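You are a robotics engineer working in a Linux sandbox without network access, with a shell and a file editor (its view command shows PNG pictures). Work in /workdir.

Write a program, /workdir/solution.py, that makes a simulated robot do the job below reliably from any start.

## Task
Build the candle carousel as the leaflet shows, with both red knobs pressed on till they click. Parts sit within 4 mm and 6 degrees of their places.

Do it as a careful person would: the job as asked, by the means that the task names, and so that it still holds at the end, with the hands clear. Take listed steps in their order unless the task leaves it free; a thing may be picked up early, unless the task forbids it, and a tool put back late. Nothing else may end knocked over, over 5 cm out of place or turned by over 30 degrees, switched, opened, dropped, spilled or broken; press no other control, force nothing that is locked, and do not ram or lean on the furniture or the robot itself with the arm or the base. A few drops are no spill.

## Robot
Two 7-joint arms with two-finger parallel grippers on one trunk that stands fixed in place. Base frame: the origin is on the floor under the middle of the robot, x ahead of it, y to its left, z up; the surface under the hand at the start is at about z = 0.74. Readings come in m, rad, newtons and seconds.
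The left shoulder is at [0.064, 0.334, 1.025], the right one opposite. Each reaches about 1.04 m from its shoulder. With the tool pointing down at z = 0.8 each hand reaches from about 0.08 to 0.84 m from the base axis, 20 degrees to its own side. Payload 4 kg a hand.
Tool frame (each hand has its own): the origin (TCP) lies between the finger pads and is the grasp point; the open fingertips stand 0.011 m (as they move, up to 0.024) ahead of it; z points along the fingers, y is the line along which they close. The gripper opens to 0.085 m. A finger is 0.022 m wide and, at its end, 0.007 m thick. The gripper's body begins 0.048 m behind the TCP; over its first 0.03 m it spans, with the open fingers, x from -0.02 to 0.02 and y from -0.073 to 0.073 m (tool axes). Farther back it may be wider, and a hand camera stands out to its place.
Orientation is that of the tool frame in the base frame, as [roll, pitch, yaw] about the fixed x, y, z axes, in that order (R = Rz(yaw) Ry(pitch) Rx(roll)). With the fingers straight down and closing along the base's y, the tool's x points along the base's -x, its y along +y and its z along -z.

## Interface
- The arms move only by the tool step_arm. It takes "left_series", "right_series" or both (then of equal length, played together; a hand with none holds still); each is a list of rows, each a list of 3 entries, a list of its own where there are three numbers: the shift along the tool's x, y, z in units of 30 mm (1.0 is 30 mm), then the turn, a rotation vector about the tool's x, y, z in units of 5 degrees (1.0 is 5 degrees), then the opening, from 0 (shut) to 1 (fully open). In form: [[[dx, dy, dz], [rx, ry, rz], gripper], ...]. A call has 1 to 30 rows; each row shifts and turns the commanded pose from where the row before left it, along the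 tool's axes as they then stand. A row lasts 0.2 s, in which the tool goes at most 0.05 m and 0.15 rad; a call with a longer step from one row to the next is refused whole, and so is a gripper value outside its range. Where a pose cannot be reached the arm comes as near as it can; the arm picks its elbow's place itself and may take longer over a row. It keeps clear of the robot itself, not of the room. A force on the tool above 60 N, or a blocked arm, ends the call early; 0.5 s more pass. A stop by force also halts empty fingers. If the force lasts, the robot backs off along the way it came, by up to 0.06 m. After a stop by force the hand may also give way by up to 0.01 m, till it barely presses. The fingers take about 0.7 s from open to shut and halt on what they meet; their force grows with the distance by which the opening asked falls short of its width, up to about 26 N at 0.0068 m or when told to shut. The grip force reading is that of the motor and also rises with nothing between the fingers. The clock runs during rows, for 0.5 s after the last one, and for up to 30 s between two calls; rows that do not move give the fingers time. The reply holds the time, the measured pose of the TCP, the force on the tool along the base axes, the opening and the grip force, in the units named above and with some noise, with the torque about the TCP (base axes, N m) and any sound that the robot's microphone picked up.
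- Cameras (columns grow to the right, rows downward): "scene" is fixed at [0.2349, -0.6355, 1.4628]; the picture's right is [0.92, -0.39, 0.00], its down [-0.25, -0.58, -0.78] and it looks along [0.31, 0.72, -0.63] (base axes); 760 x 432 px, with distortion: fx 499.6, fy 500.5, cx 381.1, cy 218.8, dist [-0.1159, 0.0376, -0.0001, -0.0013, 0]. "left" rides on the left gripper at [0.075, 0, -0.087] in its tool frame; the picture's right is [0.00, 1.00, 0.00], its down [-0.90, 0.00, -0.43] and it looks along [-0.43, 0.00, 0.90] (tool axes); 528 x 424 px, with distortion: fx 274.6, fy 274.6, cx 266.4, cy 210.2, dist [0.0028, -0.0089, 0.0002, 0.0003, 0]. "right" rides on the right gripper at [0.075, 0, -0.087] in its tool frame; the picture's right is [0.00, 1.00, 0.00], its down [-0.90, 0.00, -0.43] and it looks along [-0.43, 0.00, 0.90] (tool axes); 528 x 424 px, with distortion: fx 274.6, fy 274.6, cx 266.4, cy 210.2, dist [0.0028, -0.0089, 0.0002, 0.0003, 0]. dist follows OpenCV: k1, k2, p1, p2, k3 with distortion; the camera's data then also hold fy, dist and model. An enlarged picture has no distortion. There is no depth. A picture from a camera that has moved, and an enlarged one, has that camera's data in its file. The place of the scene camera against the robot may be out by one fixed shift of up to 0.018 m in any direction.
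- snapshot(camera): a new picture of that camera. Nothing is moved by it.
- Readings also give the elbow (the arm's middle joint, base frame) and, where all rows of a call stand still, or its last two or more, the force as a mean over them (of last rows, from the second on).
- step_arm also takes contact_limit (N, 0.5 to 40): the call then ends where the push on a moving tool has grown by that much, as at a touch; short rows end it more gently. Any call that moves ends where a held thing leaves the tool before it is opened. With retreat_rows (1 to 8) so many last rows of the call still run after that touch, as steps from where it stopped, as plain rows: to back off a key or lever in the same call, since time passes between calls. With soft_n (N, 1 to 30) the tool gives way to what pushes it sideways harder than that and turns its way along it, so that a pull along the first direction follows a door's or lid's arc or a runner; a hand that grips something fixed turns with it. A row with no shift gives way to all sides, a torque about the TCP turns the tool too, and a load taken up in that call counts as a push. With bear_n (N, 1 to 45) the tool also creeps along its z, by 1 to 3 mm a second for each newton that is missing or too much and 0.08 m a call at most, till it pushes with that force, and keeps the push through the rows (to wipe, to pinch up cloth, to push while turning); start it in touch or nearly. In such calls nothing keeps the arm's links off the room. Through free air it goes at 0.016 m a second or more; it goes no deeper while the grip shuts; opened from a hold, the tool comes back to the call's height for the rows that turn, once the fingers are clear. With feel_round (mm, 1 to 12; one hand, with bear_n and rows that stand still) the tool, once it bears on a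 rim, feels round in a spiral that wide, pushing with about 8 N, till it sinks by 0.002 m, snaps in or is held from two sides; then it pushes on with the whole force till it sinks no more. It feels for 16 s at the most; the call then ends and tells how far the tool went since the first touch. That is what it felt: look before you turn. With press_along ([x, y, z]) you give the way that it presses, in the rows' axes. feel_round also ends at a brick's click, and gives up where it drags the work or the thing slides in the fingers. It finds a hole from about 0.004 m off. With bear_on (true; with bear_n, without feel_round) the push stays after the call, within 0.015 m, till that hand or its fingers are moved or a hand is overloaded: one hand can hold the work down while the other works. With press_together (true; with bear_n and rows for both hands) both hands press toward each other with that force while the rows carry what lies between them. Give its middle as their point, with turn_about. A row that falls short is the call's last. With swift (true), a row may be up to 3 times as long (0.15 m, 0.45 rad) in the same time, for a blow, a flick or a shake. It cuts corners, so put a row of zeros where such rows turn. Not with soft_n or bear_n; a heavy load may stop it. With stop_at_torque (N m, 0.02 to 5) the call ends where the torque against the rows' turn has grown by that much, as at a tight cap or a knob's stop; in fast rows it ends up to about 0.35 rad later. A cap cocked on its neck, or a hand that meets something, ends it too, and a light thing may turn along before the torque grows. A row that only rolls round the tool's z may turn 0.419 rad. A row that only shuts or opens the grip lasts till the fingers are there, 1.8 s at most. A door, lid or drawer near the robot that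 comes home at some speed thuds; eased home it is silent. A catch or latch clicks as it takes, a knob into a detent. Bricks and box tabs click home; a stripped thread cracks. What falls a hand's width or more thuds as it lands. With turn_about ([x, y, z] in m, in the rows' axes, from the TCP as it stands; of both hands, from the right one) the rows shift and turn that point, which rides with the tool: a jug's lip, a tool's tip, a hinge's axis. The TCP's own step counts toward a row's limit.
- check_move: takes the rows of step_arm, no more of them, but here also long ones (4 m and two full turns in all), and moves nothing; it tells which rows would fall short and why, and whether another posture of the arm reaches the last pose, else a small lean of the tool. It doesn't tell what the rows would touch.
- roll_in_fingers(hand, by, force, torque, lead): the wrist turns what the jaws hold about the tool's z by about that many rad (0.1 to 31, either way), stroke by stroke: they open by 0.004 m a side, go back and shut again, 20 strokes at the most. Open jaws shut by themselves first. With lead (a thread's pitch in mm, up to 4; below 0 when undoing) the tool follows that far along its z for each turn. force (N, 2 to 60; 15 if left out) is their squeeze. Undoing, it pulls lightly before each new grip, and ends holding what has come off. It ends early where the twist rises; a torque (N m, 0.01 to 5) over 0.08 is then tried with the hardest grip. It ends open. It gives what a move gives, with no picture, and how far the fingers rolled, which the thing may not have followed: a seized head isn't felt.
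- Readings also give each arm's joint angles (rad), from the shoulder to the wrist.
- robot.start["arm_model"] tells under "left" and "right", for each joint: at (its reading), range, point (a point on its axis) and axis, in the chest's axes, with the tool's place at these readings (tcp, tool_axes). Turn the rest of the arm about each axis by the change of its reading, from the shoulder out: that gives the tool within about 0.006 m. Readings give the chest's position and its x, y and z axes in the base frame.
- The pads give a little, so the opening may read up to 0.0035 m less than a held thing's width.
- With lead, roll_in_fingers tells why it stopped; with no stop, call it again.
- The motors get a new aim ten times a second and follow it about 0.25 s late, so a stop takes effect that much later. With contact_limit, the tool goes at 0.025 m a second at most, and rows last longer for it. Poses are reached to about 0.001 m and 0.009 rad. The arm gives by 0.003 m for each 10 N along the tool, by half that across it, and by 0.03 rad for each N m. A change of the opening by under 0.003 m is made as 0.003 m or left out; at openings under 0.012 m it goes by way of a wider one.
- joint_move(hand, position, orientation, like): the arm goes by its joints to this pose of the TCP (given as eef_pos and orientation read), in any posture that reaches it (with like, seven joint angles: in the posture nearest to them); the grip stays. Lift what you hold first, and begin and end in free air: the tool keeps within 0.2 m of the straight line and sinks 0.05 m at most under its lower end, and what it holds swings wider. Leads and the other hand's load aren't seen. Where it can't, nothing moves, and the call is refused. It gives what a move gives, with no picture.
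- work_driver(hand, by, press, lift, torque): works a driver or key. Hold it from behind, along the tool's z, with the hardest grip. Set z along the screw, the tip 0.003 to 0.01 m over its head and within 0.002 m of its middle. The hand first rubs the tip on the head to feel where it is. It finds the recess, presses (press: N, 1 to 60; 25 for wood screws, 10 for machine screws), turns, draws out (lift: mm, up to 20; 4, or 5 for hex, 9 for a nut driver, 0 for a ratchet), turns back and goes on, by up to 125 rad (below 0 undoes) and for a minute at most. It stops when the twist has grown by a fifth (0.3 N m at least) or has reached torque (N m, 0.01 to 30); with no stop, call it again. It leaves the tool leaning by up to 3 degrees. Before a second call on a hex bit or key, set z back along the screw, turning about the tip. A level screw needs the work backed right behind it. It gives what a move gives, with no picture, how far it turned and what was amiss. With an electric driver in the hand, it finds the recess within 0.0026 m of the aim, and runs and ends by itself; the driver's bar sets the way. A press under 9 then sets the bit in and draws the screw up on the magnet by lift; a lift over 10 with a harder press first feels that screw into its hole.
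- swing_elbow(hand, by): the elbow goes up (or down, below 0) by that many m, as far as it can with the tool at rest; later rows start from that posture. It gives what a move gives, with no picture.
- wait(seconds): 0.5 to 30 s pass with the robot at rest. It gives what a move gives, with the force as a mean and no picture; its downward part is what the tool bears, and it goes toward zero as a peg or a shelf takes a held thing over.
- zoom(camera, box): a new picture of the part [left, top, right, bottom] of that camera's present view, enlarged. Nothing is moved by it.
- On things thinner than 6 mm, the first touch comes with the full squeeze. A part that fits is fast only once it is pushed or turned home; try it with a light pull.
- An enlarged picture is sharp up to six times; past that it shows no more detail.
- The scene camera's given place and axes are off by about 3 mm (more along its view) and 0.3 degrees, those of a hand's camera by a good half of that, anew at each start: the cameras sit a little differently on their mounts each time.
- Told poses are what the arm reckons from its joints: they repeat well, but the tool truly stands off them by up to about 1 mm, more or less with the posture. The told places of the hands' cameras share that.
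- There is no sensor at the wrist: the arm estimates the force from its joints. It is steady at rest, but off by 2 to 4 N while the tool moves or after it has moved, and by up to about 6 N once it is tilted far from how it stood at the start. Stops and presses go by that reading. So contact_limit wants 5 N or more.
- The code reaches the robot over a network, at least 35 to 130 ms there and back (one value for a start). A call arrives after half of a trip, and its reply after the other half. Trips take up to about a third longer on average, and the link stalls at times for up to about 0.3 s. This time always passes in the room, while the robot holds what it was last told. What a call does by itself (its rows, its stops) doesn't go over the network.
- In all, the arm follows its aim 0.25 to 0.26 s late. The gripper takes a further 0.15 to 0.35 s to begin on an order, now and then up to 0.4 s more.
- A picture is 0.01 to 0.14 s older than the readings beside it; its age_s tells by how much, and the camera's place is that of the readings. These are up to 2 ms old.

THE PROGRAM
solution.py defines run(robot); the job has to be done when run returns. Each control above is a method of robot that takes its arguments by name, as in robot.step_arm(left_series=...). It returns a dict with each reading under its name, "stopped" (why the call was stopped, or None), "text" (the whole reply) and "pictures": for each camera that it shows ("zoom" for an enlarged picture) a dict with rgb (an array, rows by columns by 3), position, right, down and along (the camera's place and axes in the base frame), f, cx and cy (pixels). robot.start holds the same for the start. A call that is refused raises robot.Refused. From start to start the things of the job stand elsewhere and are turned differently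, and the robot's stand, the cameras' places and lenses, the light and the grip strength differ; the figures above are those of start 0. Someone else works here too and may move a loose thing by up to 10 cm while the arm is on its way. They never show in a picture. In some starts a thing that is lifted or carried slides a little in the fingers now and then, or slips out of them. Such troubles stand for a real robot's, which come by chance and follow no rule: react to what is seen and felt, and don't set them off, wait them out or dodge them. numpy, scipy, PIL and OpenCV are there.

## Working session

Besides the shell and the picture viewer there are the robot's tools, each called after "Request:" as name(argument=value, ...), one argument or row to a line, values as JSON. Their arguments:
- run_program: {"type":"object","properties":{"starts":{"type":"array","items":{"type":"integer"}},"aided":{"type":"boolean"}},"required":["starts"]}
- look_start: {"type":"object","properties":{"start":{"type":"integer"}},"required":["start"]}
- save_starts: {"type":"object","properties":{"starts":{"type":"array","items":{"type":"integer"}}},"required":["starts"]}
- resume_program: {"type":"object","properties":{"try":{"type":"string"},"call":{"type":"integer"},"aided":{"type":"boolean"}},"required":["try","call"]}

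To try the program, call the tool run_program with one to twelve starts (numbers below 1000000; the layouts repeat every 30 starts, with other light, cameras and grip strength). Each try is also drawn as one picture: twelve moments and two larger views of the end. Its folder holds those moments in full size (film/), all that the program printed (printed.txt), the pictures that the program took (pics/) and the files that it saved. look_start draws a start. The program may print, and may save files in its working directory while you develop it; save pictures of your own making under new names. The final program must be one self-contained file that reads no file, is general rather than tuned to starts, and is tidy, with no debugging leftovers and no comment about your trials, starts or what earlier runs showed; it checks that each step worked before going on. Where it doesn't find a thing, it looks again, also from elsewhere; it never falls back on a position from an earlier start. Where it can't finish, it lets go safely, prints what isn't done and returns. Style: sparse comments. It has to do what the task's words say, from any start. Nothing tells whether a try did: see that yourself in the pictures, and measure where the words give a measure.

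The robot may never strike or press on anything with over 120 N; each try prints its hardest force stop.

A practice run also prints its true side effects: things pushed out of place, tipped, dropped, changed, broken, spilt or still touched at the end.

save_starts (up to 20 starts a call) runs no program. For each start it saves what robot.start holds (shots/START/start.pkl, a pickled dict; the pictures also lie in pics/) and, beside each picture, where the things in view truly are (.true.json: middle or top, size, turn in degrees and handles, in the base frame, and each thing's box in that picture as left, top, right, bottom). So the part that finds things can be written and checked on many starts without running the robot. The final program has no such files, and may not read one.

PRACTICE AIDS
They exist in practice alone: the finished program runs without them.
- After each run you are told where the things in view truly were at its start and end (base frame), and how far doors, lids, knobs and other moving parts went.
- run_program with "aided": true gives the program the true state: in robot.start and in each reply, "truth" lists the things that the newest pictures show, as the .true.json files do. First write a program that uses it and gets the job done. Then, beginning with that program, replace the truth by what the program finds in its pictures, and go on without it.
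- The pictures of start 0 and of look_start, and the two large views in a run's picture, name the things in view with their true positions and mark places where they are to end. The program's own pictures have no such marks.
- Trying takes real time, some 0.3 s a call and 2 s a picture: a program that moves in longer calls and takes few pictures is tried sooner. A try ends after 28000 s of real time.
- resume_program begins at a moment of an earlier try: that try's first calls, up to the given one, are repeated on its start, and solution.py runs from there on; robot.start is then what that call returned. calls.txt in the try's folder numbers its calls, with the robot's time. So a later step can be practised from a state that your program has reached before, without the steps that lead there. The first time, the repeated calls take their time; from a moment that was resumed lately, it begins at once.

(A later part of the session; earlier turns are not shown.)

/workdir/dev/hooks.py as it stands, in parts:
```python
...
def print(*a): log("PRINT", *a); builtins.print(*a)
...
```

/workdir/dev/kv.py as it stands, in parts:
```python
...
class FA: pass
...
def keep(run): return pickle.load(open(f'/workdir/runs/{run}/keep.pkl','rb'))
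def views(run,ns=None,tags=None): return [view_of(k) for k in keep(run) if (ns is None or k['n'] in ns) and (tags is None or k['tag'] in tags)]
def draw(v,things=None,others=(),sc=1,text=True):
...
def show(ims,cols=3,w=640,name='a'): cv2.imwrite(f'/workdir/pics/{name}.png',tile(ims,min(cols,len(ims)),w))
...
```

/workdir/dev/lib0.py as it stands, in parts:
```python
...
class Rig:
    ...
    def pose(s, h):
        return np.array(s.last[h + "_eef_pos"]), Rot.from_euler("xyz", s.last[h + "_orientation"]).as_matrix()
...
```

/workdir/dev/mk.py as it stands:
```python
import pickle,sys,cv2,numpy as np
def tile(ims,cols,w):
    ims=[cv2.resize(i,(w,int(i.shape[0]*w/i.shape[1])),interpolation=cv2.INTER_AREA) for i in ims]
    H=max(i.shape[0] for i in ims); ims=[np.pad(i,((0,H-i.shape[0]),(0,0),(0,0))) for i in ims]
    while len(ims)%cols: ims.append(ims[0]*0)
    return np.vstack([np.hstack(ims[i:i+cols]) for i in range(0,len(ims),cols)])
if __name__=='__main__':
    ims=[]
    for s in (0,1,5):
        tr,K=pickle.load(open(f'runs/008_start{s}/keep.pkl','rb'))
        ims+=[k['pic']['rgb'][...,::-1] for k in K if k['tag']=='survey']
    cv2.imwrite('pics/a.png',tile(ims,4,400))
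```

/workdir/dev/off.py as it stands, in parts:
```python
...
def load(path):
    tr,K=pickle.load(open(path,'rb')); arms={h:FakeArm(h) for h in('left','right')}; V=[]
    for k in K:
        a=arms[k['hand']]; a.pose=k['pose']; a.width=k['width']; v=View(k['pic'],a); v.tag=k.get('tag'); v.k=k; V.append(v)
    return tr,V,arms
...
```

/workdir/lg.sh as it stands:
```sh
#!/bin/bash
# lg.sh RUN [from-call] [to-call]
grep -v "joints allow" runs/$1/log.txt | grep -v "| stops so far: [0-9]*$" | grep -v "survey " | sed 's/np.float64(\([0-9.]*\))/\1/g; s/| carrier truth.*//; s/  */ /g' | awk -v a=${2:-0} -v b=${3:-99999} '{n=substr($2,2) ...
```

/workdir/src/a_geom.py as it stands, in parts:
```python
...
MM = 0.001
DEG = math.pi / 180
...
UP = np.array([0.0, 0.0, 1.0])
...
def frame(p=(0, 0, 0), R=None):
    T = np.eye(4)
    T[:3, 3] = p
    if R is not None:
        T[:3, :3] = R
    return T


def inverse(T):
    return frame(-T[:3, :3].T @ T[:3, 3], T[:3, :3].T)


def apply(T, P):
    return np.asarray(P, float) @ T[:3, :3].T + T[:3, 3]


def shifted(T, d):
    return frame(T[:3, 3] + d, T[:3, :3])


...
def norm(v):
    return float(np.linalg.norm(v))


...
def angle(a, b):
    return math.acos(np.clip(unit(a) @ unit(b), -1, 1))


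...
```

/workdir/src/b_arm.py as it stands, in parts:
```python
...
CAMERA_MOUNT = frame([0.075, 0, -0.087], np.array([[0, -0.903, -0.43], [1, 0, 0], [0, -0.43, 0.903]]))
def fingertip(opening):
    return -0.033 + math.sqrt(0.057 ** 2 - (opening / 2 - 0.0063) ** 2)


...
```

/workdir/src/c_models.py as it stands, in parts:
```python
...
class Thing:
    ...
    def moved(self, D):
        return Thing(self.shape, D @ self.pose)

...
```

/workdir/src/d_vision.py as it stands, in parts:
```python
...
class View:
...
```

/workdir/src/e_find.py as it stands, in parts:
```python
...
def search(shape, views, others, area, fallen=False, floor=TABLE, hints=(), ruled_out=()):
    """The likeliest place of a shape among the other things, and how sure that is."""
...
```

View /workdir/pics/a.png

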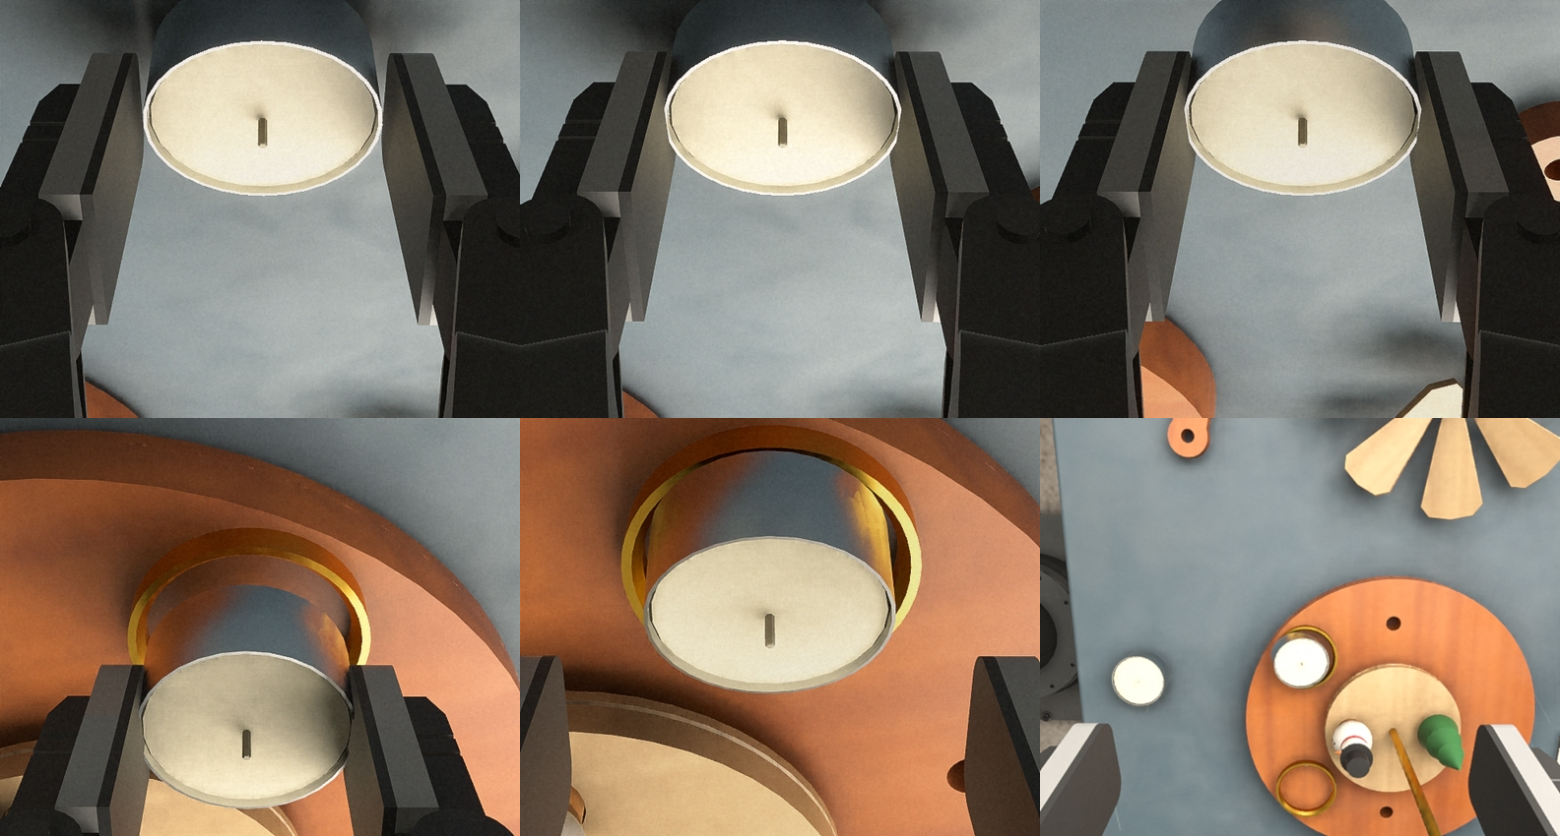

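```bash
cd /workdir/dev && cat ../runs/014_start13/pics/247_zoom.json | head -c 700; echo; OMP_NUM_THREADS=1 python3 - <<'E'
from kv import *
import json,kv
v0=views('013_start13',{168})[0]; T0=[t for t in v0.things if t.shape is TEALIGHT]; T0=min(T0,key=lambda t:norm(t.pose[:3,3]-v0.tool[:3,3]))
pads=None
for n,w in ((209,41.1),(228,38.5),(234,37.2),(240,37.2),(247,37.2),(249,37.2)):
    j=json.load(open(f'../runs/014_start13/pics/{n}_zoom.json')); rgb=cv2.imread(f'../runs/014_start13/pics/{n}_zoom.png')[...,::-1].copy()
    a=FA(); a.name=v0.arm.name; a.camera_error,a.offset,a.table_colour=v0.arm.camera_error,v0.arm.offset,v0.arm.table_colour; a.width=w*MM
    R=np.column_stack([j[k] for k in ('right','down','along')]); a.pose=shifted(frame(j['position'],R)@inverse(CAMERA_MOUNT),a.offset)
    j['rgb']=rgb
    if n==209: hold=inverse(a.pose)@T0.pose
    out=[]
    for margin in (0,1.5,3,5):
        v=View(j,a)
        if margin:
            s=v.sees
            v.sees=lambda P,things=(),s=s,m=margin: s(P,things)&(abs(apply(inverse(a.pose),P)[:,1])<a.width/2-m*MM)
        t=Thing(TEALIGHT,a.pose@hold); pads=frame(apply(a.pose,[0,0,fingertip(a.width)-8*MM]),a.pose[:3,:3])
        for sp in (2.5*MM,MM):
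            D,s_=fit([t],[v],(1.5,.7,1.5,.5,2,1.5),pads,[],sp); t=t.moved(D)
        out.append('%s %.1f %.2f'%((apply(inverse(a.pose),t.at(.008))-apply(hold,[0,0,.008]))*1000,angle(t.pose[:3,2],UP)/DEG,s_))
    print(n,' | '.join(out))
E
```

```text
{"position": [0.337, 0.2244, 0.8342], "right": [-0.0227, 0.9998, -0.001], "down": [0.76, 0.018, 0.6497], "along": [0.6496, 0.014, -0.7601], "f": 804.6, "cx": 265.3, "cy": -14.2, "age_s": 0.022}
209 [ 0.2  -0.01 -0.23] 0.0 0.97 | [ 0.18 -0.01 -0.2 ] 0.1 0.98 | [-0.17 -0.04  0.27] 0.3 1.00 | [ 0.12 -0.04 -0.11] 0.0 1.00
228 [-0.23 -0.05  0.36] 0.3 0.98 | [-0.21 -0.05  0.34] 0.3 1.00 | [-0.03 -0.06  0.11] 0.2 1.00 | [ 0.35 -0.05 -0.4 ] 0.2 1.00
234 [-0.34 -0.03  0.55] 0.4 0.95 | [-0.12 -0.04  0.25] 0.2 1.00 | [ 0.16 -0.03 -0.12] 0.0 1.00 | [ 0.3  -0.03 -0.31] 0.1 1.00
240 [-0.37 -0.03  0.6 ] 0.4 0.97 | [-0.19 -0.03  0.37] 0.3 1.00 | [ 0.16 -0.02 -0.1 ] 0.0 1.00 | [ 0.29 -0.02 -0.27] 0.1 1.00
247 [-0.53 -0.04  0.82] 0.5 0.97 | [-0.27 -0.05  0.48] 0.3 1.00 | [ 0.06 -0.04  0.04] 0.1 1.00 | [ 0.19 -0.04 -0.14] 0.1 1.00
249 [-0.81 -0.03  1.18] 0.8 1.00 | [-0.36 -0.04  0.58] 0.4 1.00 | [ 0.11 -0.03 -0.03] 0.0 1.00 | [ 0.23 -0.03 -0.19] 0.1 1.00
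```

```bash
cd /workdir && for s in 6 8 1; do echo == $s; W=190 ./lg.sh 013_start$s | awk '/plan tealight/{f=1} /plan pillar/{f=0} f' | grep "confirm\|measure\|jaws 0" | awk '!/measure/ || ++n%2==0'; done; cd dev; python3 - <<'E'
from kv import *
for r in ('013_start6','013_start8','013_start1'):
    last=None
    for k in keep(r):
        t=sorted((tuple(x['centre']),x['tilt']) for x in k['truth'] if 'tealight' in x['name'] and 0.765<x['centre'][2]<0.775)
        for x in t:
            if x[1]>3 and last is None: print(r,k['n'],k['tag'],x); last=1
E
```

```text
== 6
 329.2 #160 confirm tealight 1.0 moved [-0.1 -0.4 0. ] 0.2 deg truth d[ 1.7 -0.8 0. ] tilt 0.0/0 yaw -0/121
 334.8 #164 jaws 0.0 -> 36.4 dF [-0.2 0. 0.3]
 342.2 #170 measure tealight [1.0, 1.0, 1.0] in hand [-0.2 0.2 -0.3] [ 0.1 -0.4 -0. ] carrier [-0. -0.3 -0.3] -0.0 off seat [ 0.2 0.3 13.3] truth d[ 1.4 -3.7 -2.4] tilt 0.3/0 yaw -17/105 
 348.8 #176 confirm tealight 1.0 moved [ 0.2 -1.1 -1.8] 3.4 deg truth d[ 1.5 -3.1 -2.4] tilt 0.3/0 yaw -14/102
 361.6 #181 confirm tealight 0.91 moved [-0.6 0.2 -0. ] 0.7 deg truth d[ 0.5 -0.8 -0. ] tilt 0.0/0 yaw -1/1
 367.5 #185 jaws 0.0 -> 36.0 dF [ 1. -0.3 -0.6]
 374.9 #192 measure tealight [1.0, 1.0, 0.93] in hand [-0.1 -0.6 0.2] [ 0.1 -0.1 -0. ] carrier [ 0.4 0.1 -0.3] -0.1 off seat [ 0.1 -0.3 12.5] truth d[ 0.9 2.5 -3.8] tilt 0.1/2 yaw 13/15 
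 381.6 #198 confirm tealight 0.79 moved [-0.8 -0.1 -1.1] 2.4 deg truth d[ 1.1 2.4 -5.4] tilt 2.4/12 yaw 13/12
== 8
 361.3 #176 confirm tealight 0.88 moved [0.3 0. 0. ] 1.2 deg truth d[ 0.7 -2.4 0. ] tilt 0.0/0 yaw -2/-38
 367.0 #180 jaws 0.0 -> 37.1 dF [ 0.1 -0.1 0.4]
 373.8 #186 measure tealight [1.0, 1.0, 0.94] in hand [ 0.2 -0.1 -0.3] [ 0.1 -0. 0. ] carrier [-0.3 -0.1 0.5] 0.1 off seat [-0. -0.1 12.1] truth d[ 1. -1.5 -2.4] tilt 0.2/1 yaw 15/-21 
 380.3 #192 confirm tealight 0.96 moved [-0.1 0.4 -0.4] 0.6 deg truth d[ 0.9 -3. 0.1] tilt 0.2/0 yaw 16/-24
 391.9 #196 confirm tealight 1.0 moved [-0.5 -0.5 0. ] 1.1 deg truth d[ 1.1 -3.5 0. ] tilt 0.0/0 yaw 1/171
 397.7 #200 jaws 0.0 -> 36.7 dF [-0.8 -0.5 -0.5]
 405.1 #207 measure tealight [1.0, 1.0, 0.99] in hand [ 0. -0.3 0.3] [ 0.1 0.1 -0.3] carrier [-0.1 0. 0.1] -0.0 off seat [-0.2 0.5 12.7] truth d[ 0.4 -5.4 -0.9] tilt 0.2/0 yaw 0/171 
 411.6 #213 confirm tealight 0.74 moved [0.3 1.6 1.6] 3.1 deg truth d[ 0.1 -2.9 -1. ] tilt 2.9/10 yaw -1/171
== 1
 305.2 #159 confirm tealight 0.86 moved [0.1 0.5 0. ] 2.0 deg truth d[ 1.8 -0.1 0. ] tilt 0.0/0 yaw 2/86
 311.1 #163 jaws 0.0 -> 37.5 dF [-0.7 0.7 0.7]
 319.0 #170 measure tealight [1.0, 1.0, 0.94] in hand [ 0. -0.1 -0.2] [-0.1 0.2 0.2] carrier [ 0.4 -0.1 -0.1] -0.0 off seat [ 0.2 -0.5 13.5] truth d[ 3.9 1.9 -1.4] tilt 0.0/1 yaw 13/97 
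 325.5 #176 confirm tealight 0.64 moved [-2.9 -2.1 4. ] 4.6 deg truth d[-0.6 -1.2 1.1] tilt 4.3/10 yaw 11/98
 340.7 #182 confirm tealight 0.97 moved [ 2.3 1.9 -1.4] 6.6 deg truth d[ 1.1 0.3 -0.2] tilt 9.9/10 yaw 8/98
 346.1 #186 jaws 0.0 -> 37.2 dF [ 0.1 -0.1 0.2]
 353.0 #193 measure tealight [1.0, 1.0, 0.92] in hand [ 0.1 -0.2 0.2] [-0.1 0.3 0.1] carrier [ 0.1 0.1 -0.2] 0.0 off seat [ 0.2 -0.2 12.9] truth d[ 2. 1.9 -1.1] tilt 0.4/2 yaw -2/88 
 359.6 #199 confirm tealight 0.93 moved [ 0.4 0.1 -1.1] 1.4 deg truth d[ 2.3 1.2 -1.1] tilt 1.3/0 yaw -3/87
 374.1 #204 confirm tealight 0.93 moved [-0.5 -0.1 0. ] 0.4 deg truth d[1.3 0.5 0. ] tilt 0.0/0 yaw -0/63
 379.8 #208 jaws 0.0 -> 36.9 dF [-0.1 0. -0.4]
 387.1 #215 measure tealight [1.0, 1.0, 0.97] in hand [-0. -0.2 0.3] [ 0.1 0.5 -0.2] carrier [-0.3 -0.2 0.3] -0.0 off seat [-0.2 -0.4 12.4] truth d[ 4.2 -1.2 -2.4] tilt 0.4/1 yaw -17/47 
 393.8 #221 confirm tealight 0.69 moved [-1.5 1.6 0.9] 1.5 deg truth d[ 0.7 0. -1.8] tilt 1.5/10 yaw -17/47
013_start6 198 confirm ((0.561, -0.035, 0.772), 12)
013_start8 213 confirm ((0.574, 0.154, 0.771), 10)
013_start1 176 confirm ((0.574, -0.128, 0.771), 10)
```

```bash
cd /workdir && for s in 0 7; do echo == $s; W=330 ./lg.sh 013_start$s | awk '/plan knob/{f=1} f' | grep -v "creep False\|jaws\|! seat" | head -$((s==0?24:16)); done; grep -h " press " runs/013_start*/log.txt | awk '{printf "%s:%d ", $4, gsub(/N/,"N")}'
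```

```text
== 0
 516.9 #288 plan knob left tilt -0 cost 0.00 goal 8 cpu 0.1
 523.1 #292 confirm knob 1.0 moved [-0.6 -0.1 0. ] 0.7 deg truth d[-1.2 0.7 -0.3] tilt 0.0/0 yaw 1/-23
 535.9 #301 measure knob [1.0, 1.0, 0.91] in hand [-0.4 -0.1 0.6] [ 0. -0.1 0. ] carrier [-1. -0.3 -0.3] -0.3 off seat [ 0.6 0.4 31.9] truth d[-1.6 0.3 -0.6] tilt 0.3/0 yaw 28/4 
 537.5 #303 measure knob [1.0, 1.0, 0.91] in hand [-0.1 -0. -0.1] [ 0. -0.4 0. ] carrier [ 0. -0.1 0.4] 0.1 off seat [ 0.5 -0.3 16.7] truth d[-1.9 0.5 -1.4] tilt 0.3/0 yaw 28/4 
 562.7 #325 press False [-0.3 0. -3.3] [0.4 0.1 0.8] trace ['[ 0.3 0.1 -0.1] 3N', '[ 0.4 0.4 -0.1] 6N', '[ 1.1 -0.6 0. ] 8N', '[ 0.1 0. -0.9] 10N', '[ 0.4 -0.1 -1.8] 13N', '[-0.1 -0.2 -2.9] 13N', '[ 0.1 0.2 -3.7] 15N', '[ 0.1 -0.2 -3.7] 17N', '[ 0.3 -0.3 -3.8] 19N', '[ 0. -0.1 -3.7] 22N', '[ 1. 0. -3.6] 26N', '[ 1.2 0. -3.6] 27N
 566.8 #329 confirm knob 1.0 moved [ 1.2 -0.7 3.3] 4.1 deg truth d[-0.2 0.1 2.2] tilt 4.0/0 yaw 29/12
 566.8 #329 PRINT the knob does not sit right; trying again
 566.8 #329 plan knob left tilt -0 cost 0.00 goal 8 cpu 0.2
 574.4 #333 confirm knob 1.0 moved [-1.3 -0.2 0.1] 6.8 deg truth d[-1.4 -0. 2.3] tilt 4.7/0 yaw 28/12
 585.6 #342 measure knob [1.0, 1.0, 0.97] in hand [-1.1 -0.1 2.1] [ 0.2 -0.3 0. ] carrier [ 1.1 0.2 -0.2] 0.0 off seat [ 0.3 0.2 29.7] truth d[-1.1 0.3 -0.6] tilt 0.3/5 yaw 28/11 
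 587.3 #344 measure knob [1.0, 1.0, 0.98] in hand [-0.2 -0.1 0.3] [ 0.1 1.3 -0. ] carrier [ 0.2 0.1 -0.3] 0.0 off seat [-0.2 0.1 17. ] truth d[-0.3 0.4 -0.5] tilt 1.2/5 yaw 28/12 
 596.8 #352 press False [-0.2 0.4 -3.9] [-0.2 0.1 1.6] trace ['[ 0.1 0.5 -0.4] 5N', '[-0.1 -0.1 -0.5] 7N', '[ 1.1 -0.1 -0.4] 9N', '[ 0.6 -1.1 -1.9] 10N', '[ 0.2 0.4 -4. ] 9N', '[-0.2 0.4 -3.9] 2N']
 600.9 #356 confirm knob 1.0 moved [-0.9 -0.9 3.3] 4.4 deg truth d[-2. 0.3 1.7] tilt 4.4/0 yaw 28/-2
 600.9 #356 PRINT the knob does not sit right; trying again
 600.9 #356 plan knob left tilt -0 cost 0.00 goal 8 cpu 0.3
 614.0 #361 confirm knob 1.0 moved [ 0.7 1.1 -0.4] 6.5 deg truth d[-1.3 1.3 1.3] tilt 2.2/0 yaw 30/-2
 624.8 #370 measure knob [1.0, 1.0, 0.87] in hand [-0.8 0.6 1. ] [ 0.3 -1.5 0.1] carrier [ 0. -0.2 0.6] -0.1 off seat [ 0. -0.8 30.3] truth d[-0.8 0.4 -0.7] tilt 1.8/2 yaw 28/-4 
 626.4 #372 measure knob [1.0, 1.0, 0.87] in hand [-0. -0.1 0.1] [ 0.2 -0.8 0.1] carrier [-0.2 0.1 -0.1] -0.0 off seat [-0.1 0.4 17.3] truth d[-0.2 0.5 0.2] tilt 0.7/4 yaw 28/-4 
 636.9 #381 press False [ 0.5 0.5 -3.9] [0.2 1. 3.3] trace ['[ 0.1 0. -0.4] 5N', '[-0.3 0.4 -0.5] 8N', '[ 0.6 -0.6 -0.7] 11N', '[ 0.3 -0.1 -1. ] 14N', '[ 0.9 0.5 -2.3] 14N', '[ 0.3 0.8 -4.2] 15N', '[ 0.5 0.5 -3.9] 3N']
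 641.0 #385 confirm knob 1.0 moved [0.4 1.4 3.1] 4.8 deg truth d[-0.7 1.3 2. ] tilt 4.2/0 yaw 25/-5
 641.0 #385 PRINT the knob does not sit right; trying again
 641.0 #385 plan knob left tilt -0 cost 0.01 goal 8 cpu 0.4
 646.9 #389 confirm knob 1.0 moved [ 0.6 -0.1 0.4] 4.8 deg truth d[-0.2 1.2 2.4] tilt 7.3/0 yaw 22/-5
 658.2 #398 measure knob [1.0, 1.0, 0.88] in hand [-0.7 0.4 1.6] [ 0.1 -3.1 0. ] carrier [-0.2 -0.3 -0.1] -0.1 off seat [-0.2 -0.7 30. ] truth d[-0. 0.5 0.8] tilt 3.1/7 yaw 28/0 
== 7
 596.0 #344 plan knob right tilt 15 cost 0.13 goal 4 cpu 0.1
 604.2 #348 confirm knob 1.0 moved [0.3 0.2 0. ] 0.5 deg truth d[ 0.7 0.4 -0.4] tilt 0.0/0 yaw -1/96
 616.8 #356 measure knob [0.97, 1.0, 0.94] in hand [-0.7 -0.1 1. ] [-0. 0.9 0.1] carrier [-0.6 -0. 0.4] -0.0 off seat [ 1. -0.1 30.8] truth d[ 0.9 -0.5 -1.4] tilt 1.0/0 yaw 56/153 
 618.4 #358 measure knob [1.0, 1.0, 0.9] in hand [-0. -0.1 0.2] [-0.1 -0.1 0.2] carrier [-0.2 -0.2 -0.1] 0.0 off seat [-0.2 0.1 17.2] truth d[ 1.2 -0.4 -1.1] tilt 0.4/1 yaw 56/153 
 632.2 #370 press False [-0.1 0.3 -4.3] [-0.4 0.3 2.1] trace ['[ 0.2 0.3 -0.1] 3N', '[ 0.4 0.1 -0.2] 5N', '[ 0. 0.4 -0.2] 8N', '[ 0.5 0.5 -0.3] 10N', '[ 0.7 0. -0.4] 11N', '[ 0.7 0.1 -0.5] 13N', '[ 0.8 0.2 -0.6] 14N', '[ 0.3 0.1 -2.3] 16N', '[ 0.2 -0.2 -4.5] 15N', '[-0.1 0.3 -4.3] 2N']
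 636.3 #374 confirm knob 1.0 moved [-0.3 0.3 1.9] 4.8 deg truth d[0.2 0.9 0.6] tilt 4.8/0 yaw 56/155
 636.3 #374 SEATED knob
 636.3 #374 plan knob right tilt -0 cost 0.01 goal 3 cpu 0.1
 645.1 #378 confirm knob 1.0 moved [-0.1 0.3 -0. ] 1.9 deg truth d[ 0.5 -0.2 -0.4] tilt 0.0/0 yaw -2/-107
 657.6 #386 measure knob [1.0, 1.0, 0.89] in hand [-0.1 0.3 0.3] [-0. 0.4 -0. ] carrier [ 0.9 -0.6 -0. ] -0.3 off seat [-1.1 -0.2 32.1] truth d[ 0.5 -0.7 -0.2] tilt 0.4/0 yaw 42/-64 
 659.2 #388 measure knob [1.0, 1.0, 0.9] in hand [ 0. -0.1 -0.2] [ 0.2 -1.8 0. ] carrier [-0.1 0.1 0.1] 0.0 off seat [ 0.4 -0. 17.3] truth d[ 0.9 -0.1 -0.9] tilt 1.5/0 yaw 41/-64 
 666.7 #394 reply step_arm | heard: snap
 667.9 #395 press True [-0.4 0.6 -1.4] [ 1.1 -1.7 3.3] trace ['[ 0.3 0.1 -0.2] 6N', '[ 0.5 0.5 -0.4] 8N', '[ 0.7 0.8 -0.6] 10N', '[-0.4 0.4 -1.5] 12N', '[-0.4 0.6 -1.4] 3N']
 672.1 #399 confirm knob 1.0 moved [0.4 1.8 2.3] 5.3 deg truth d[0.9 1.5 2.1] tilt 5.2/0 yaw 40/-64
 672.1 #399 SEATED knob
 672.1 #399 PRINT a knob is out of reach; trying again
False:20 False:6 False:7 False:7 False:6 False:7 True:5 True:6 False:10 True:8 True:10 False:14 False:9 False:8 False:7 False:9 True:6 True:10 True:5 True:5 False:10 True:5 True:8 True:9 True:4 False:21 False:8 True:7 
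```

```bash
cd /workdir && for s in 0 3 8; do echo == $s; W=170 ./lg.sh 013_start$s | grep "! measure\|SURVEY\|confirm fan\|look_round\|slipped\|plan fan\|! confirm" ; done; cd dev; python3 - <<'E'
from kv import *
import re
ims=[]
for r in ('013_start0','013_start3','013_start8'):
    ns=[int(re.search(r'#(\d+)',l).group(1)) for l in open(f'../runs/{r}/log.txt') if '! measure' in l]
    for v in views(r,set(ns[:2])): ims.append(draw(v,sc=2))
show(ims,3,620)
E
```

```text
== 0
 97.8 #54 SURVEY changed: [] views 18
 805.4 #508 plan fan left tilt -0 cost 0.04 goal 2 cpu 0.0
 817.5 #513 confirm fan 0.87 moved [-0.4 -0.3 0. ] 0.0 deg truth d[-0.8 -0. -0. ] tilt 0.0/0 yaw -0/-90
 831.0 #522 ! measure the carousel is not where it was [0.91, 0.9, 0.23]
 865.9 #547 SURVEY changed: [('snowman', '[602.3 185.5 768.9] 0'), ('tealight', '[569.1 248. 760.2] 0'), ('tealight', '[565.2 127.4 760.2] 0'), ('pillar', '[632.4 98.2 74
 865.9 #547 plan fan left tilt -0 cost 0.05 goal 2 cpu 0.1
 901.2 #555 look_round True fan [672.8 464.9 740. ] truth d[-0.2 0.9 -0. ] tilt 0.0/0 yaw 3/-86
 901.2 #555 ! confirm the fan is not where it was expected [0.05, 0.06, 0.92, 0.92]
 901.2 #555 plan fan left tilt -0 cost 0.06 goal 1 cpu 0.1
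 913.7 #559 confirm fan 0.9 moved [ 0.1 -0.2 -0. ] 0.0 deg truth d[-0.1 0.7 -0. ] tilt 0.0/0 yaw 3/-86
 928.8 #569 ! measure the carousel is not where it was [0.93, 0.93, 0.24]
 966.0 #594 SURVEY changed: [('tealight', '[562.8 258.2 760.5] 0'), ('tealight', '[558.4 118.4 760.5] 0'), ('pillar', '[638.5 286. 747.2] 0'), ('pillar', '[632.2 84.3 747
 966.0 #594 plan fan left tilt -15 cost 0.09 goal 1 cpu 0.1
 993.4 #598 confirm fan 0.85 moved [-0.6 0.1 0. ] 0.1 deg truth d[-0.8 0.9 0.5] tilt 0.1/0 yaw 3/-86
1007.1 #607 ! measure the carousel is not where it was [0.9, 0.9, 0.16]
1038.1 #629 SURVEY changed: [('snowman', '[591.4 185.9 769.9] 0'), ('tree', '[678.7 184.4 769.9] 0'), ('tealight', '[547.5 283.7 761. ] 0'), ('tealight', '[542.3 95.5 761
1038.1 #629 plan fan left tilt 15 cost 0.10 goal 2 cpu 0.1
1069.0 #633 confirm fan 0.88 moved [-0. 0. 0.] 0.1 deg truth d[-0.6 0.8 0.5] tilt 0.3/0 yaw 3/-87
1084.9 #643 ! measure the carousel is not where it was [0.93, 0.93, 0.13]
1121.1 #668 SURVEY changed: [('snowman', '[571.7 186.8 771.5] 0'), ('tree', '[698.7 183.7 771.4] 0'), ('tealight', '[507.3 364.2 762.1] 0'), ('tealight', '[500.6 23.4 762
1121.1 #668 plan fan None cpu 0.3
1121.1 #668 plan fan None cpu 0.3
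1121.1 #668 plan fan None cpu 0.3
1121.1 #668 plan fan None cpu 0.3
1121.1 #668 plan fan None cpu 0.2
1121.1 #668 plan fan None cpu 0.3
1121.1 #668 plan fan None cpu 0.2
== 3
 98.0 #56 SURVEY changed: [] views 18
 388.4 #212 ! measure the carousel is not where it was [0.92, 0.91, 0.0]
 421.4 #236 SURVEY changed: [] views 52
 803.0 #503 plan fan left tilt 15 cost 0.08 goal 1 cpu 0.1
 817.4 #508 confirm fan 0.91 moved [-0. -0.9 -0. ] 0.0 deg truth d[ 1.2 -1.8 -0. ] tilt 0.0/0 yaw -0/-180
 832.9 #519 ! measure the carousel is not where it was [0.9, 0.9, 0.0]
 868.0 #543 SURVEY changed: [('tree', '[646.5 107.3 767. ] 0'), ('pillar', '[616.8 175.2 746.3] 0'), ('pillar', '[622.5 35.3 746.3] 0'), ('bridge', '[619.7 105.3 874.8] 0
 868.0 #543 plan fan left tilt 15 cost 0.09 goal 2 cpu 0.1
 881.2 #548 confirm fan 0.95 moved [-0.3 -0.9 -0. ] 0.0 deg truth d[ 0.4 -1.6 0.2] tilt 0.2/0 yaw -0/-180
 896.2 #558 ! measure the carousel is not where it was [0.96, 0.96, 0.0]
 929.5 #580 SURVEY changed: [('base', '[624.1 104.5 740. ] 0'), ('turntable', '[624.1 104.5 746.5] 0'), ('snowman', '[600.1 101.7 766.6] 0'), ('tealight', '[577.4 54.7 75
 929.5 #580 plan fan left tilt -25 cost 0.16 goal 1 cpu 0.2
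 958.5 #585 confirm fan 0.84 moved [-0.4 -0.6 -0. ] 0.1 deg truth d[ 0.5 -1.9 0.3] tilt 0.3/0 yaw -0/180
 972.2 #594 ! measure the carousel is not where it was [0.89, 0.92, 0.0]
 974.0 #595 ! drive the fan has slipped out of the fingers 
 974.0 #595 ! seat the fan has slipped out of the fingers 
 974.0 #595 PRINT the fan has slipped out of the fingers; trying again
 992.7 #613 SURVEY changed: [('snowman', '[604.7 101.9 764.9] 0'), ('tree', '[643.2 107. 764.9] 0'), ('tealight', '[586.2 60.8 757.5] 0'), ('tealight', '[582.1 139.7 757.
 992.7 #613 plan fan left tilt -0 cost 0.03 goal 2 cpu 0.2
1037.6 #620 look_round True fan [457.5 190.9 740. ] truth d[ 2.5 -1.1 -0. ] tilt 0.0/180 yaw 12/12
1037.6 #620 ! confirm the fan is not where it was expected [0.58, 0.57, 0.72, 0.72, 0.16, 0.17, 0.17, 0.17]
1037.6 #620 plan fan left tilt -0 cost 0.06 goal 2 cpu 0.3
1054.5 #628 look_round True fan [455.9 190.1 740. ] truth d[ 0.9 -1.9 -0. ] tilt 0.0/180 yaw 12/12
1054.5 #628 ! confirm the fan is not where it was expected [0.54, 0.57, 0.67, 0.67, 0.18, 0.18, 0.16, 0.17]
1054.5 #628 plan fan left tilt -0 cost 0.06 goal 2 cpu 0.3
1066.0 #634 look_round True fan [455.8 191.1 740. ] truth d[ 0.8 -0.9 -0. ] tilt 0.0/180 yaw 12/12
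1066.0 #634 ! confirm the fan is not where it was expected [0.57, 0.57, 0.75, 0.75, 0.17, 0.18, 0.17, 0.17]
== 8
 115.2 #57 SURVEY changed: [] views 18
 439.3 #228 ! measure the carousel is not where it was [0.95, 0.96, 0.0]
 473.1 #253 SURVEY changed: [] views 53
 674.1 #380 plan fan left tilt -15 cost 0.06 goal 2 cpu 0.0
 685.4 #385 confirm fan 0.85 moved [-0.5 -0.5 -0. ] 0.1 deg truth d[ 1.2 -2.7 -0. ] tilt 0.0/0 yaw 6/-84
 709.3 #402 confirm fan 0.83 moved [0.1 0.4 0.3] 0.3 deg truth d[ 0.4 -2.4 -0. ] tilt 0.2/0 yaw 0/-89
```

View /workdir/pics/a.png

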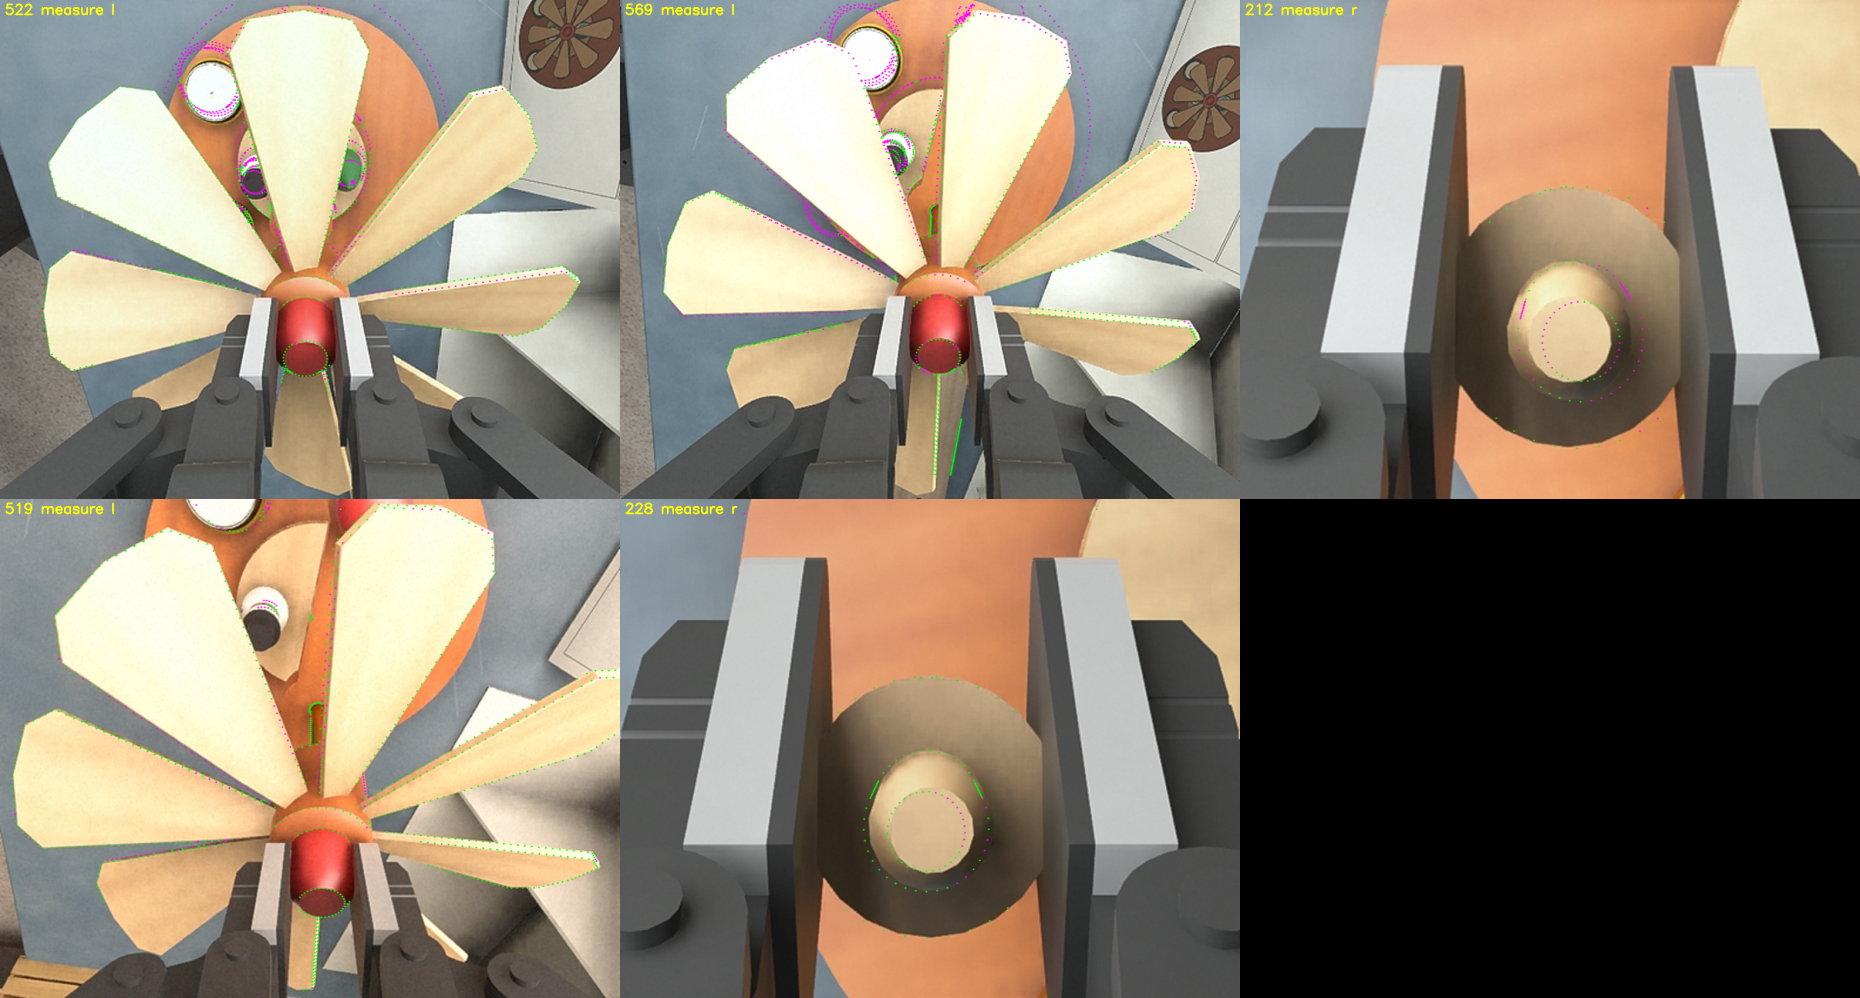

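```bash
cd /workdir && W=200 ./lg.sh 013_start1 221 | grep -v "! seat" | head -14; echo; W=200 ./lg.sh 013_start7 50 150 | grep -v "creep False\|! seat"| head -16; echo; W=200 ./lg.sh 013_start14 50 | grep "plan\|SURVEY" | head -14; for s in 13 6 10; do W=170 ./lg.sh 013_start$s | grep "look_round\|! confirm" | grep -v tealight; done; cd dev; python3 - <<'E'
from kv import *
for r,nm in (('013_start1','pillar'),('013_start7','turntable'),('013_start3','fan'),('013_start13','turntable')):
    last=None
    for k in keep(r):
        t=sorted((tuple(x['centre']),x['tilt'],x['yaw']) for x in k['truth'] if nm in x['name'])
        if t and t!=last and (r!='013_start3' or k['n']>585) and (k['n']<130 or nm!='turntable'): print(r,k['n'],k['tag'],t); last=t
E
```

```text
 393.8 #221 confirm tealight 0.69 moved [-1.5 1.6 0.9] 1.5 deg truth d[ 0.7 0. -1.8] tilt 1.5/10 yaw -17/47
 393.8 #221 SEATED tealight
 393.8 #221 plan pillar right tilt 15 cost 0.08 goal 8 cpu 0.1
 407.7 #226 confirm pillar 0.92 moved [0. 0.4 0. ] 1.0 deg truth d[1.4 0. 0.5] tilt 0.0/0 yaw 1/-87
 411.7 #228 creep False off [-0.2 0.2 -0.4] dF [ 1.6 -0.8 0. ]
 413.0 #229 creep False off [ 0.1 -0. -0.3] dF [-1.4 0.6 -0.7]
 414.4 #230 jaws 0.0 -> 18.9 dF [0.1 0. 0.2]
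 420.7 #234 reply step_arm stopped in row 7 (right hand): the held thing left the tool; the commanded | 
 420.7 #234 ! drive the pillar has slipped out of the fingers 
 420.7 #234 PRINT the pillar has slipped out of the fingers; trying again
 438.4 #249 SURVEY changed: [('pillar', '[ 582.2 -313.3 748.4] 89')] views 55
 438.4 #249 plan pillar left tilt -60 cost 1.00 goal 0 cpu 0.0
 438.4 #249 ! drive the left hand finds no free way 
 438.4 #249 PRINT the left hand finds no free way; trying again

 93.4 #51 SURVEY changed: [] views 18
 93.4 #51 cal left [-0.4 0.9 -1.6] [-1. -0.6 0.2] [0.3 0.1 0. ]
 93.4 #51 cal right [-0.1 -0.3 2. ] [ 1.7 -0.5 0.9] [ 0.2 0.3 -0.5]
 93.4 #51 plan turntable right tilt -0 cost 0.00 goal 12 cpu 0.1
 134.8 #60 look_round True turntable [ 697.7 -514.2 715.6] truth d[ 0.5 0.6 -2.4] tilt 0.2/0 yaw 127/127
 134.8 #60 ! confirm the turntable is not where it was expected [0.13, 0.13, 0.38, 0.4, 0.0, 0.0, 0.92, 0.91]
 134.8 #60 PRINT the turntable is not where it was expected; trying again
 134.8 #60 plan turntable right tilt 15 cost 0.09 goal 12 cpu 0.2
 140.0 #63 confirm turntable 0.98 moved [-8.5 -1.5 1.8] 0.7 deg truth d[ 0.6 0.2 -0.6] tilt 0.4/0 yaw 127/127
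 146.6 #67 jaws 0.0 -> 5.1 dF [-1.1 -2.3 -1.6]
 152.1 #70 ! drive the turntable has slipped out of the fingers 
 152.1 #70 PRINT the turntable has slipped out of the fingers; trying again
 158.0 #71 reply step_arm | heard: thud
 169.7 #84 SURVEY changed: [('turntable', '[ 647.1 -523.6 740.3] 0')] views 29
 169.7 #84 plan turntable right tilt -0 cost 0.00 goal 12 cpu 0.2
 185.1 #88 confirm turntable 0.98 moved [ 0.4 0.3 -0.4] 0.4 deg truth d[ 0.4 -0.2 -0.2] tilt 0.1/0 yaw 130/130

 110.9 #52 SURVEY changed: [] views 18
 110.9 #52 plan turntable left tilt -0 cost 0.00 goal 22 cpu 0.1
 184.6 #80 plan snowman left tilt 35 cost 0.78 goal 5 cpu 10.7
 184.6 #80 plan turntable left tilt -0 cost 0.10 goal 0 cpu 0.0
 246.1 #113 plan tree None cpu 0.8
 246.1 #113 plan tree None cpu 0.4
 246.1 #113 plan tree None cpu 0.4
 246.1 #113 plan tree None cpu 0.4
 246.1 #113 plan tree None cpu 0.4
 246.1 #113 plan tree None cpu 0.3
 246.1 #113 plan tree None cpu 0.3
 246.1 #113 plan tree None cpu 0.3
 246.1 #113 plan tree None cpu 0.3
 272.0 #131 SURVEY changed: [] views 37
 131.3 #59 look_round True turntable [ 506.9 -170.9 738.9] truth d[ 0.6 1.3 -0.1] tilt 19.0/19 yaw 117/117
 131.3 #59 ! confirm the turntable is not where it was expected [0.08, 0.1, 0.17, 0.19, 0.35, 0.19, 0.97, 0.97]
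 215.8 #105 look_round True snowman [ 455.9 -218.7 740. ] truth d[-0.1 1.3 0. ] tilt 0.0/3 yaw -0/39
 215.8 #105 ! confirm the snowman is not where it was expected [0.58, 0.57, 0.74, 0.75, 0.29, 0.27, 0.32, 0.33]
 545.6 #301 look_round True knob [ 635. -295.3 740. ] truth d[ 1. -1.3 -0.4] tilt 0.0/0 yaw -1/143
 545.6 #301 ! confirm the knob is not where it was expected [0.0, 0.0, 1.0, 1.0]
 594.6 #334 look_round True fan [645.3 459.8 740. ] truth d[-0.7 -0.2 0. ] tilt 0.0/0 yaw -1/-90
 594.6 #334 ! confirm the fan is not where it was expected [0.05, 0.05, 0.84, 0.84]
013_start1 9 overview [((0.686, -0.383, 0.825), 0, -87.0), ((0.689, -0.443, 0.825), 0, -87.0)]
013_start1 237 overview [((0.505, -0.304, 0.75), 90, -97.0), ((0.688, -0.443, 0.825), 0, -87.0)]
013_start7 8 overview [((0.648, -0.519, 0.832), 0, 127.0)]
013_start7 56 confirm [((0.731, -0.513, 0.827), 20, 127.0)]
013_start7 60 look_round [((0.697, -0.515, 0.81), 0, 127.0)]
013_start7 63 confirm [((0.689, -0.516, 0.81), 0, 127.0)]
013_start7 72 overview [((0.647, -0.523, 0.832), 0, 130.0)]
013_start7 97 measure [((0.613, -0.021, 0.869), 0, 177.0)]
013_start7 99 measure [((0.613, -0.021, 0.859), 0, 176.0)]
013_start7 105 confirm [((0.614, -0.021, 0.84), 0, 176.0)]
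013_start3 594 measure [((0.622, 0.106, 0.955), 1, 139.0)]
013_start3 598 overview [((0.455, 0.192, 0.765), 180, 12.0)]
013_start13 9 overview [((0.525, -0.167, 0.826), 19, 119.0)]
013_start13 10 overview [((0.526, -0.166, 0.826), 19, 119.0)]
013_start13 13 overview [((0.524, -0.167, 0.826), 19, 119.0)]
013_start13 19 overview [((0.521, -0.168, 0.826), 19, 119.0)]
013_start13 22 overview [((0.52, -0.168, 0.826), 19, 119.0)]
013_start13 25 circle [((0.517, -0.169, 0.826), 19, 119.0)]
013_start13 27 circle [((0.516, -0.169, 0.826), 19, 119.0)]
013_start13 30 circle [((0.514, -0.17, 0.826), 19, 119.0)]
013_start13 34 circle [((0.509, -0.171, 0.826), 19, 119.0)]
013_start13 37 circle [((0.507, -0.171, 0.826), 19, 119.0)]
013_start13 43 circle [((0.503, -0.173, 0.826), 19, 118.0)]
013_start13 46 circle [((0.501, -0.173, 0.826), 19, 118.0)]
013_start13 48 circle [((0.499, -0.173, 0.826), 19, 118.0)]
013_start13 51 circle [((0.496, -0.174, 0.826), 19, 118.0)]
013_start13 53 circle [((0.494, -0.175, 0.826), 19, 118.0)]
013_start13 56 confirm [((0.479, -0.179, 0.826), 19, 117.0)]
013_start13 59 look_round [((0.477, -0.179, 0.826), 19, 117.0)]
013_start13 62 confirm [((0.472, -0.18, 0.827), 21, 117.0)]
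013_start13 71 measure [((0.627, 0.094, 0.873), 1, 167.0)]
013_start13 73 measure [((0.627, 0.093, 0.86), 0, 167.0)]
013_start13 79 confirm [((0.628, 0.093, 0.84), 0, 167.0)]
013_start13 97 spin [((0.627, 0.093, 0.84), 0, 16.0)]
```

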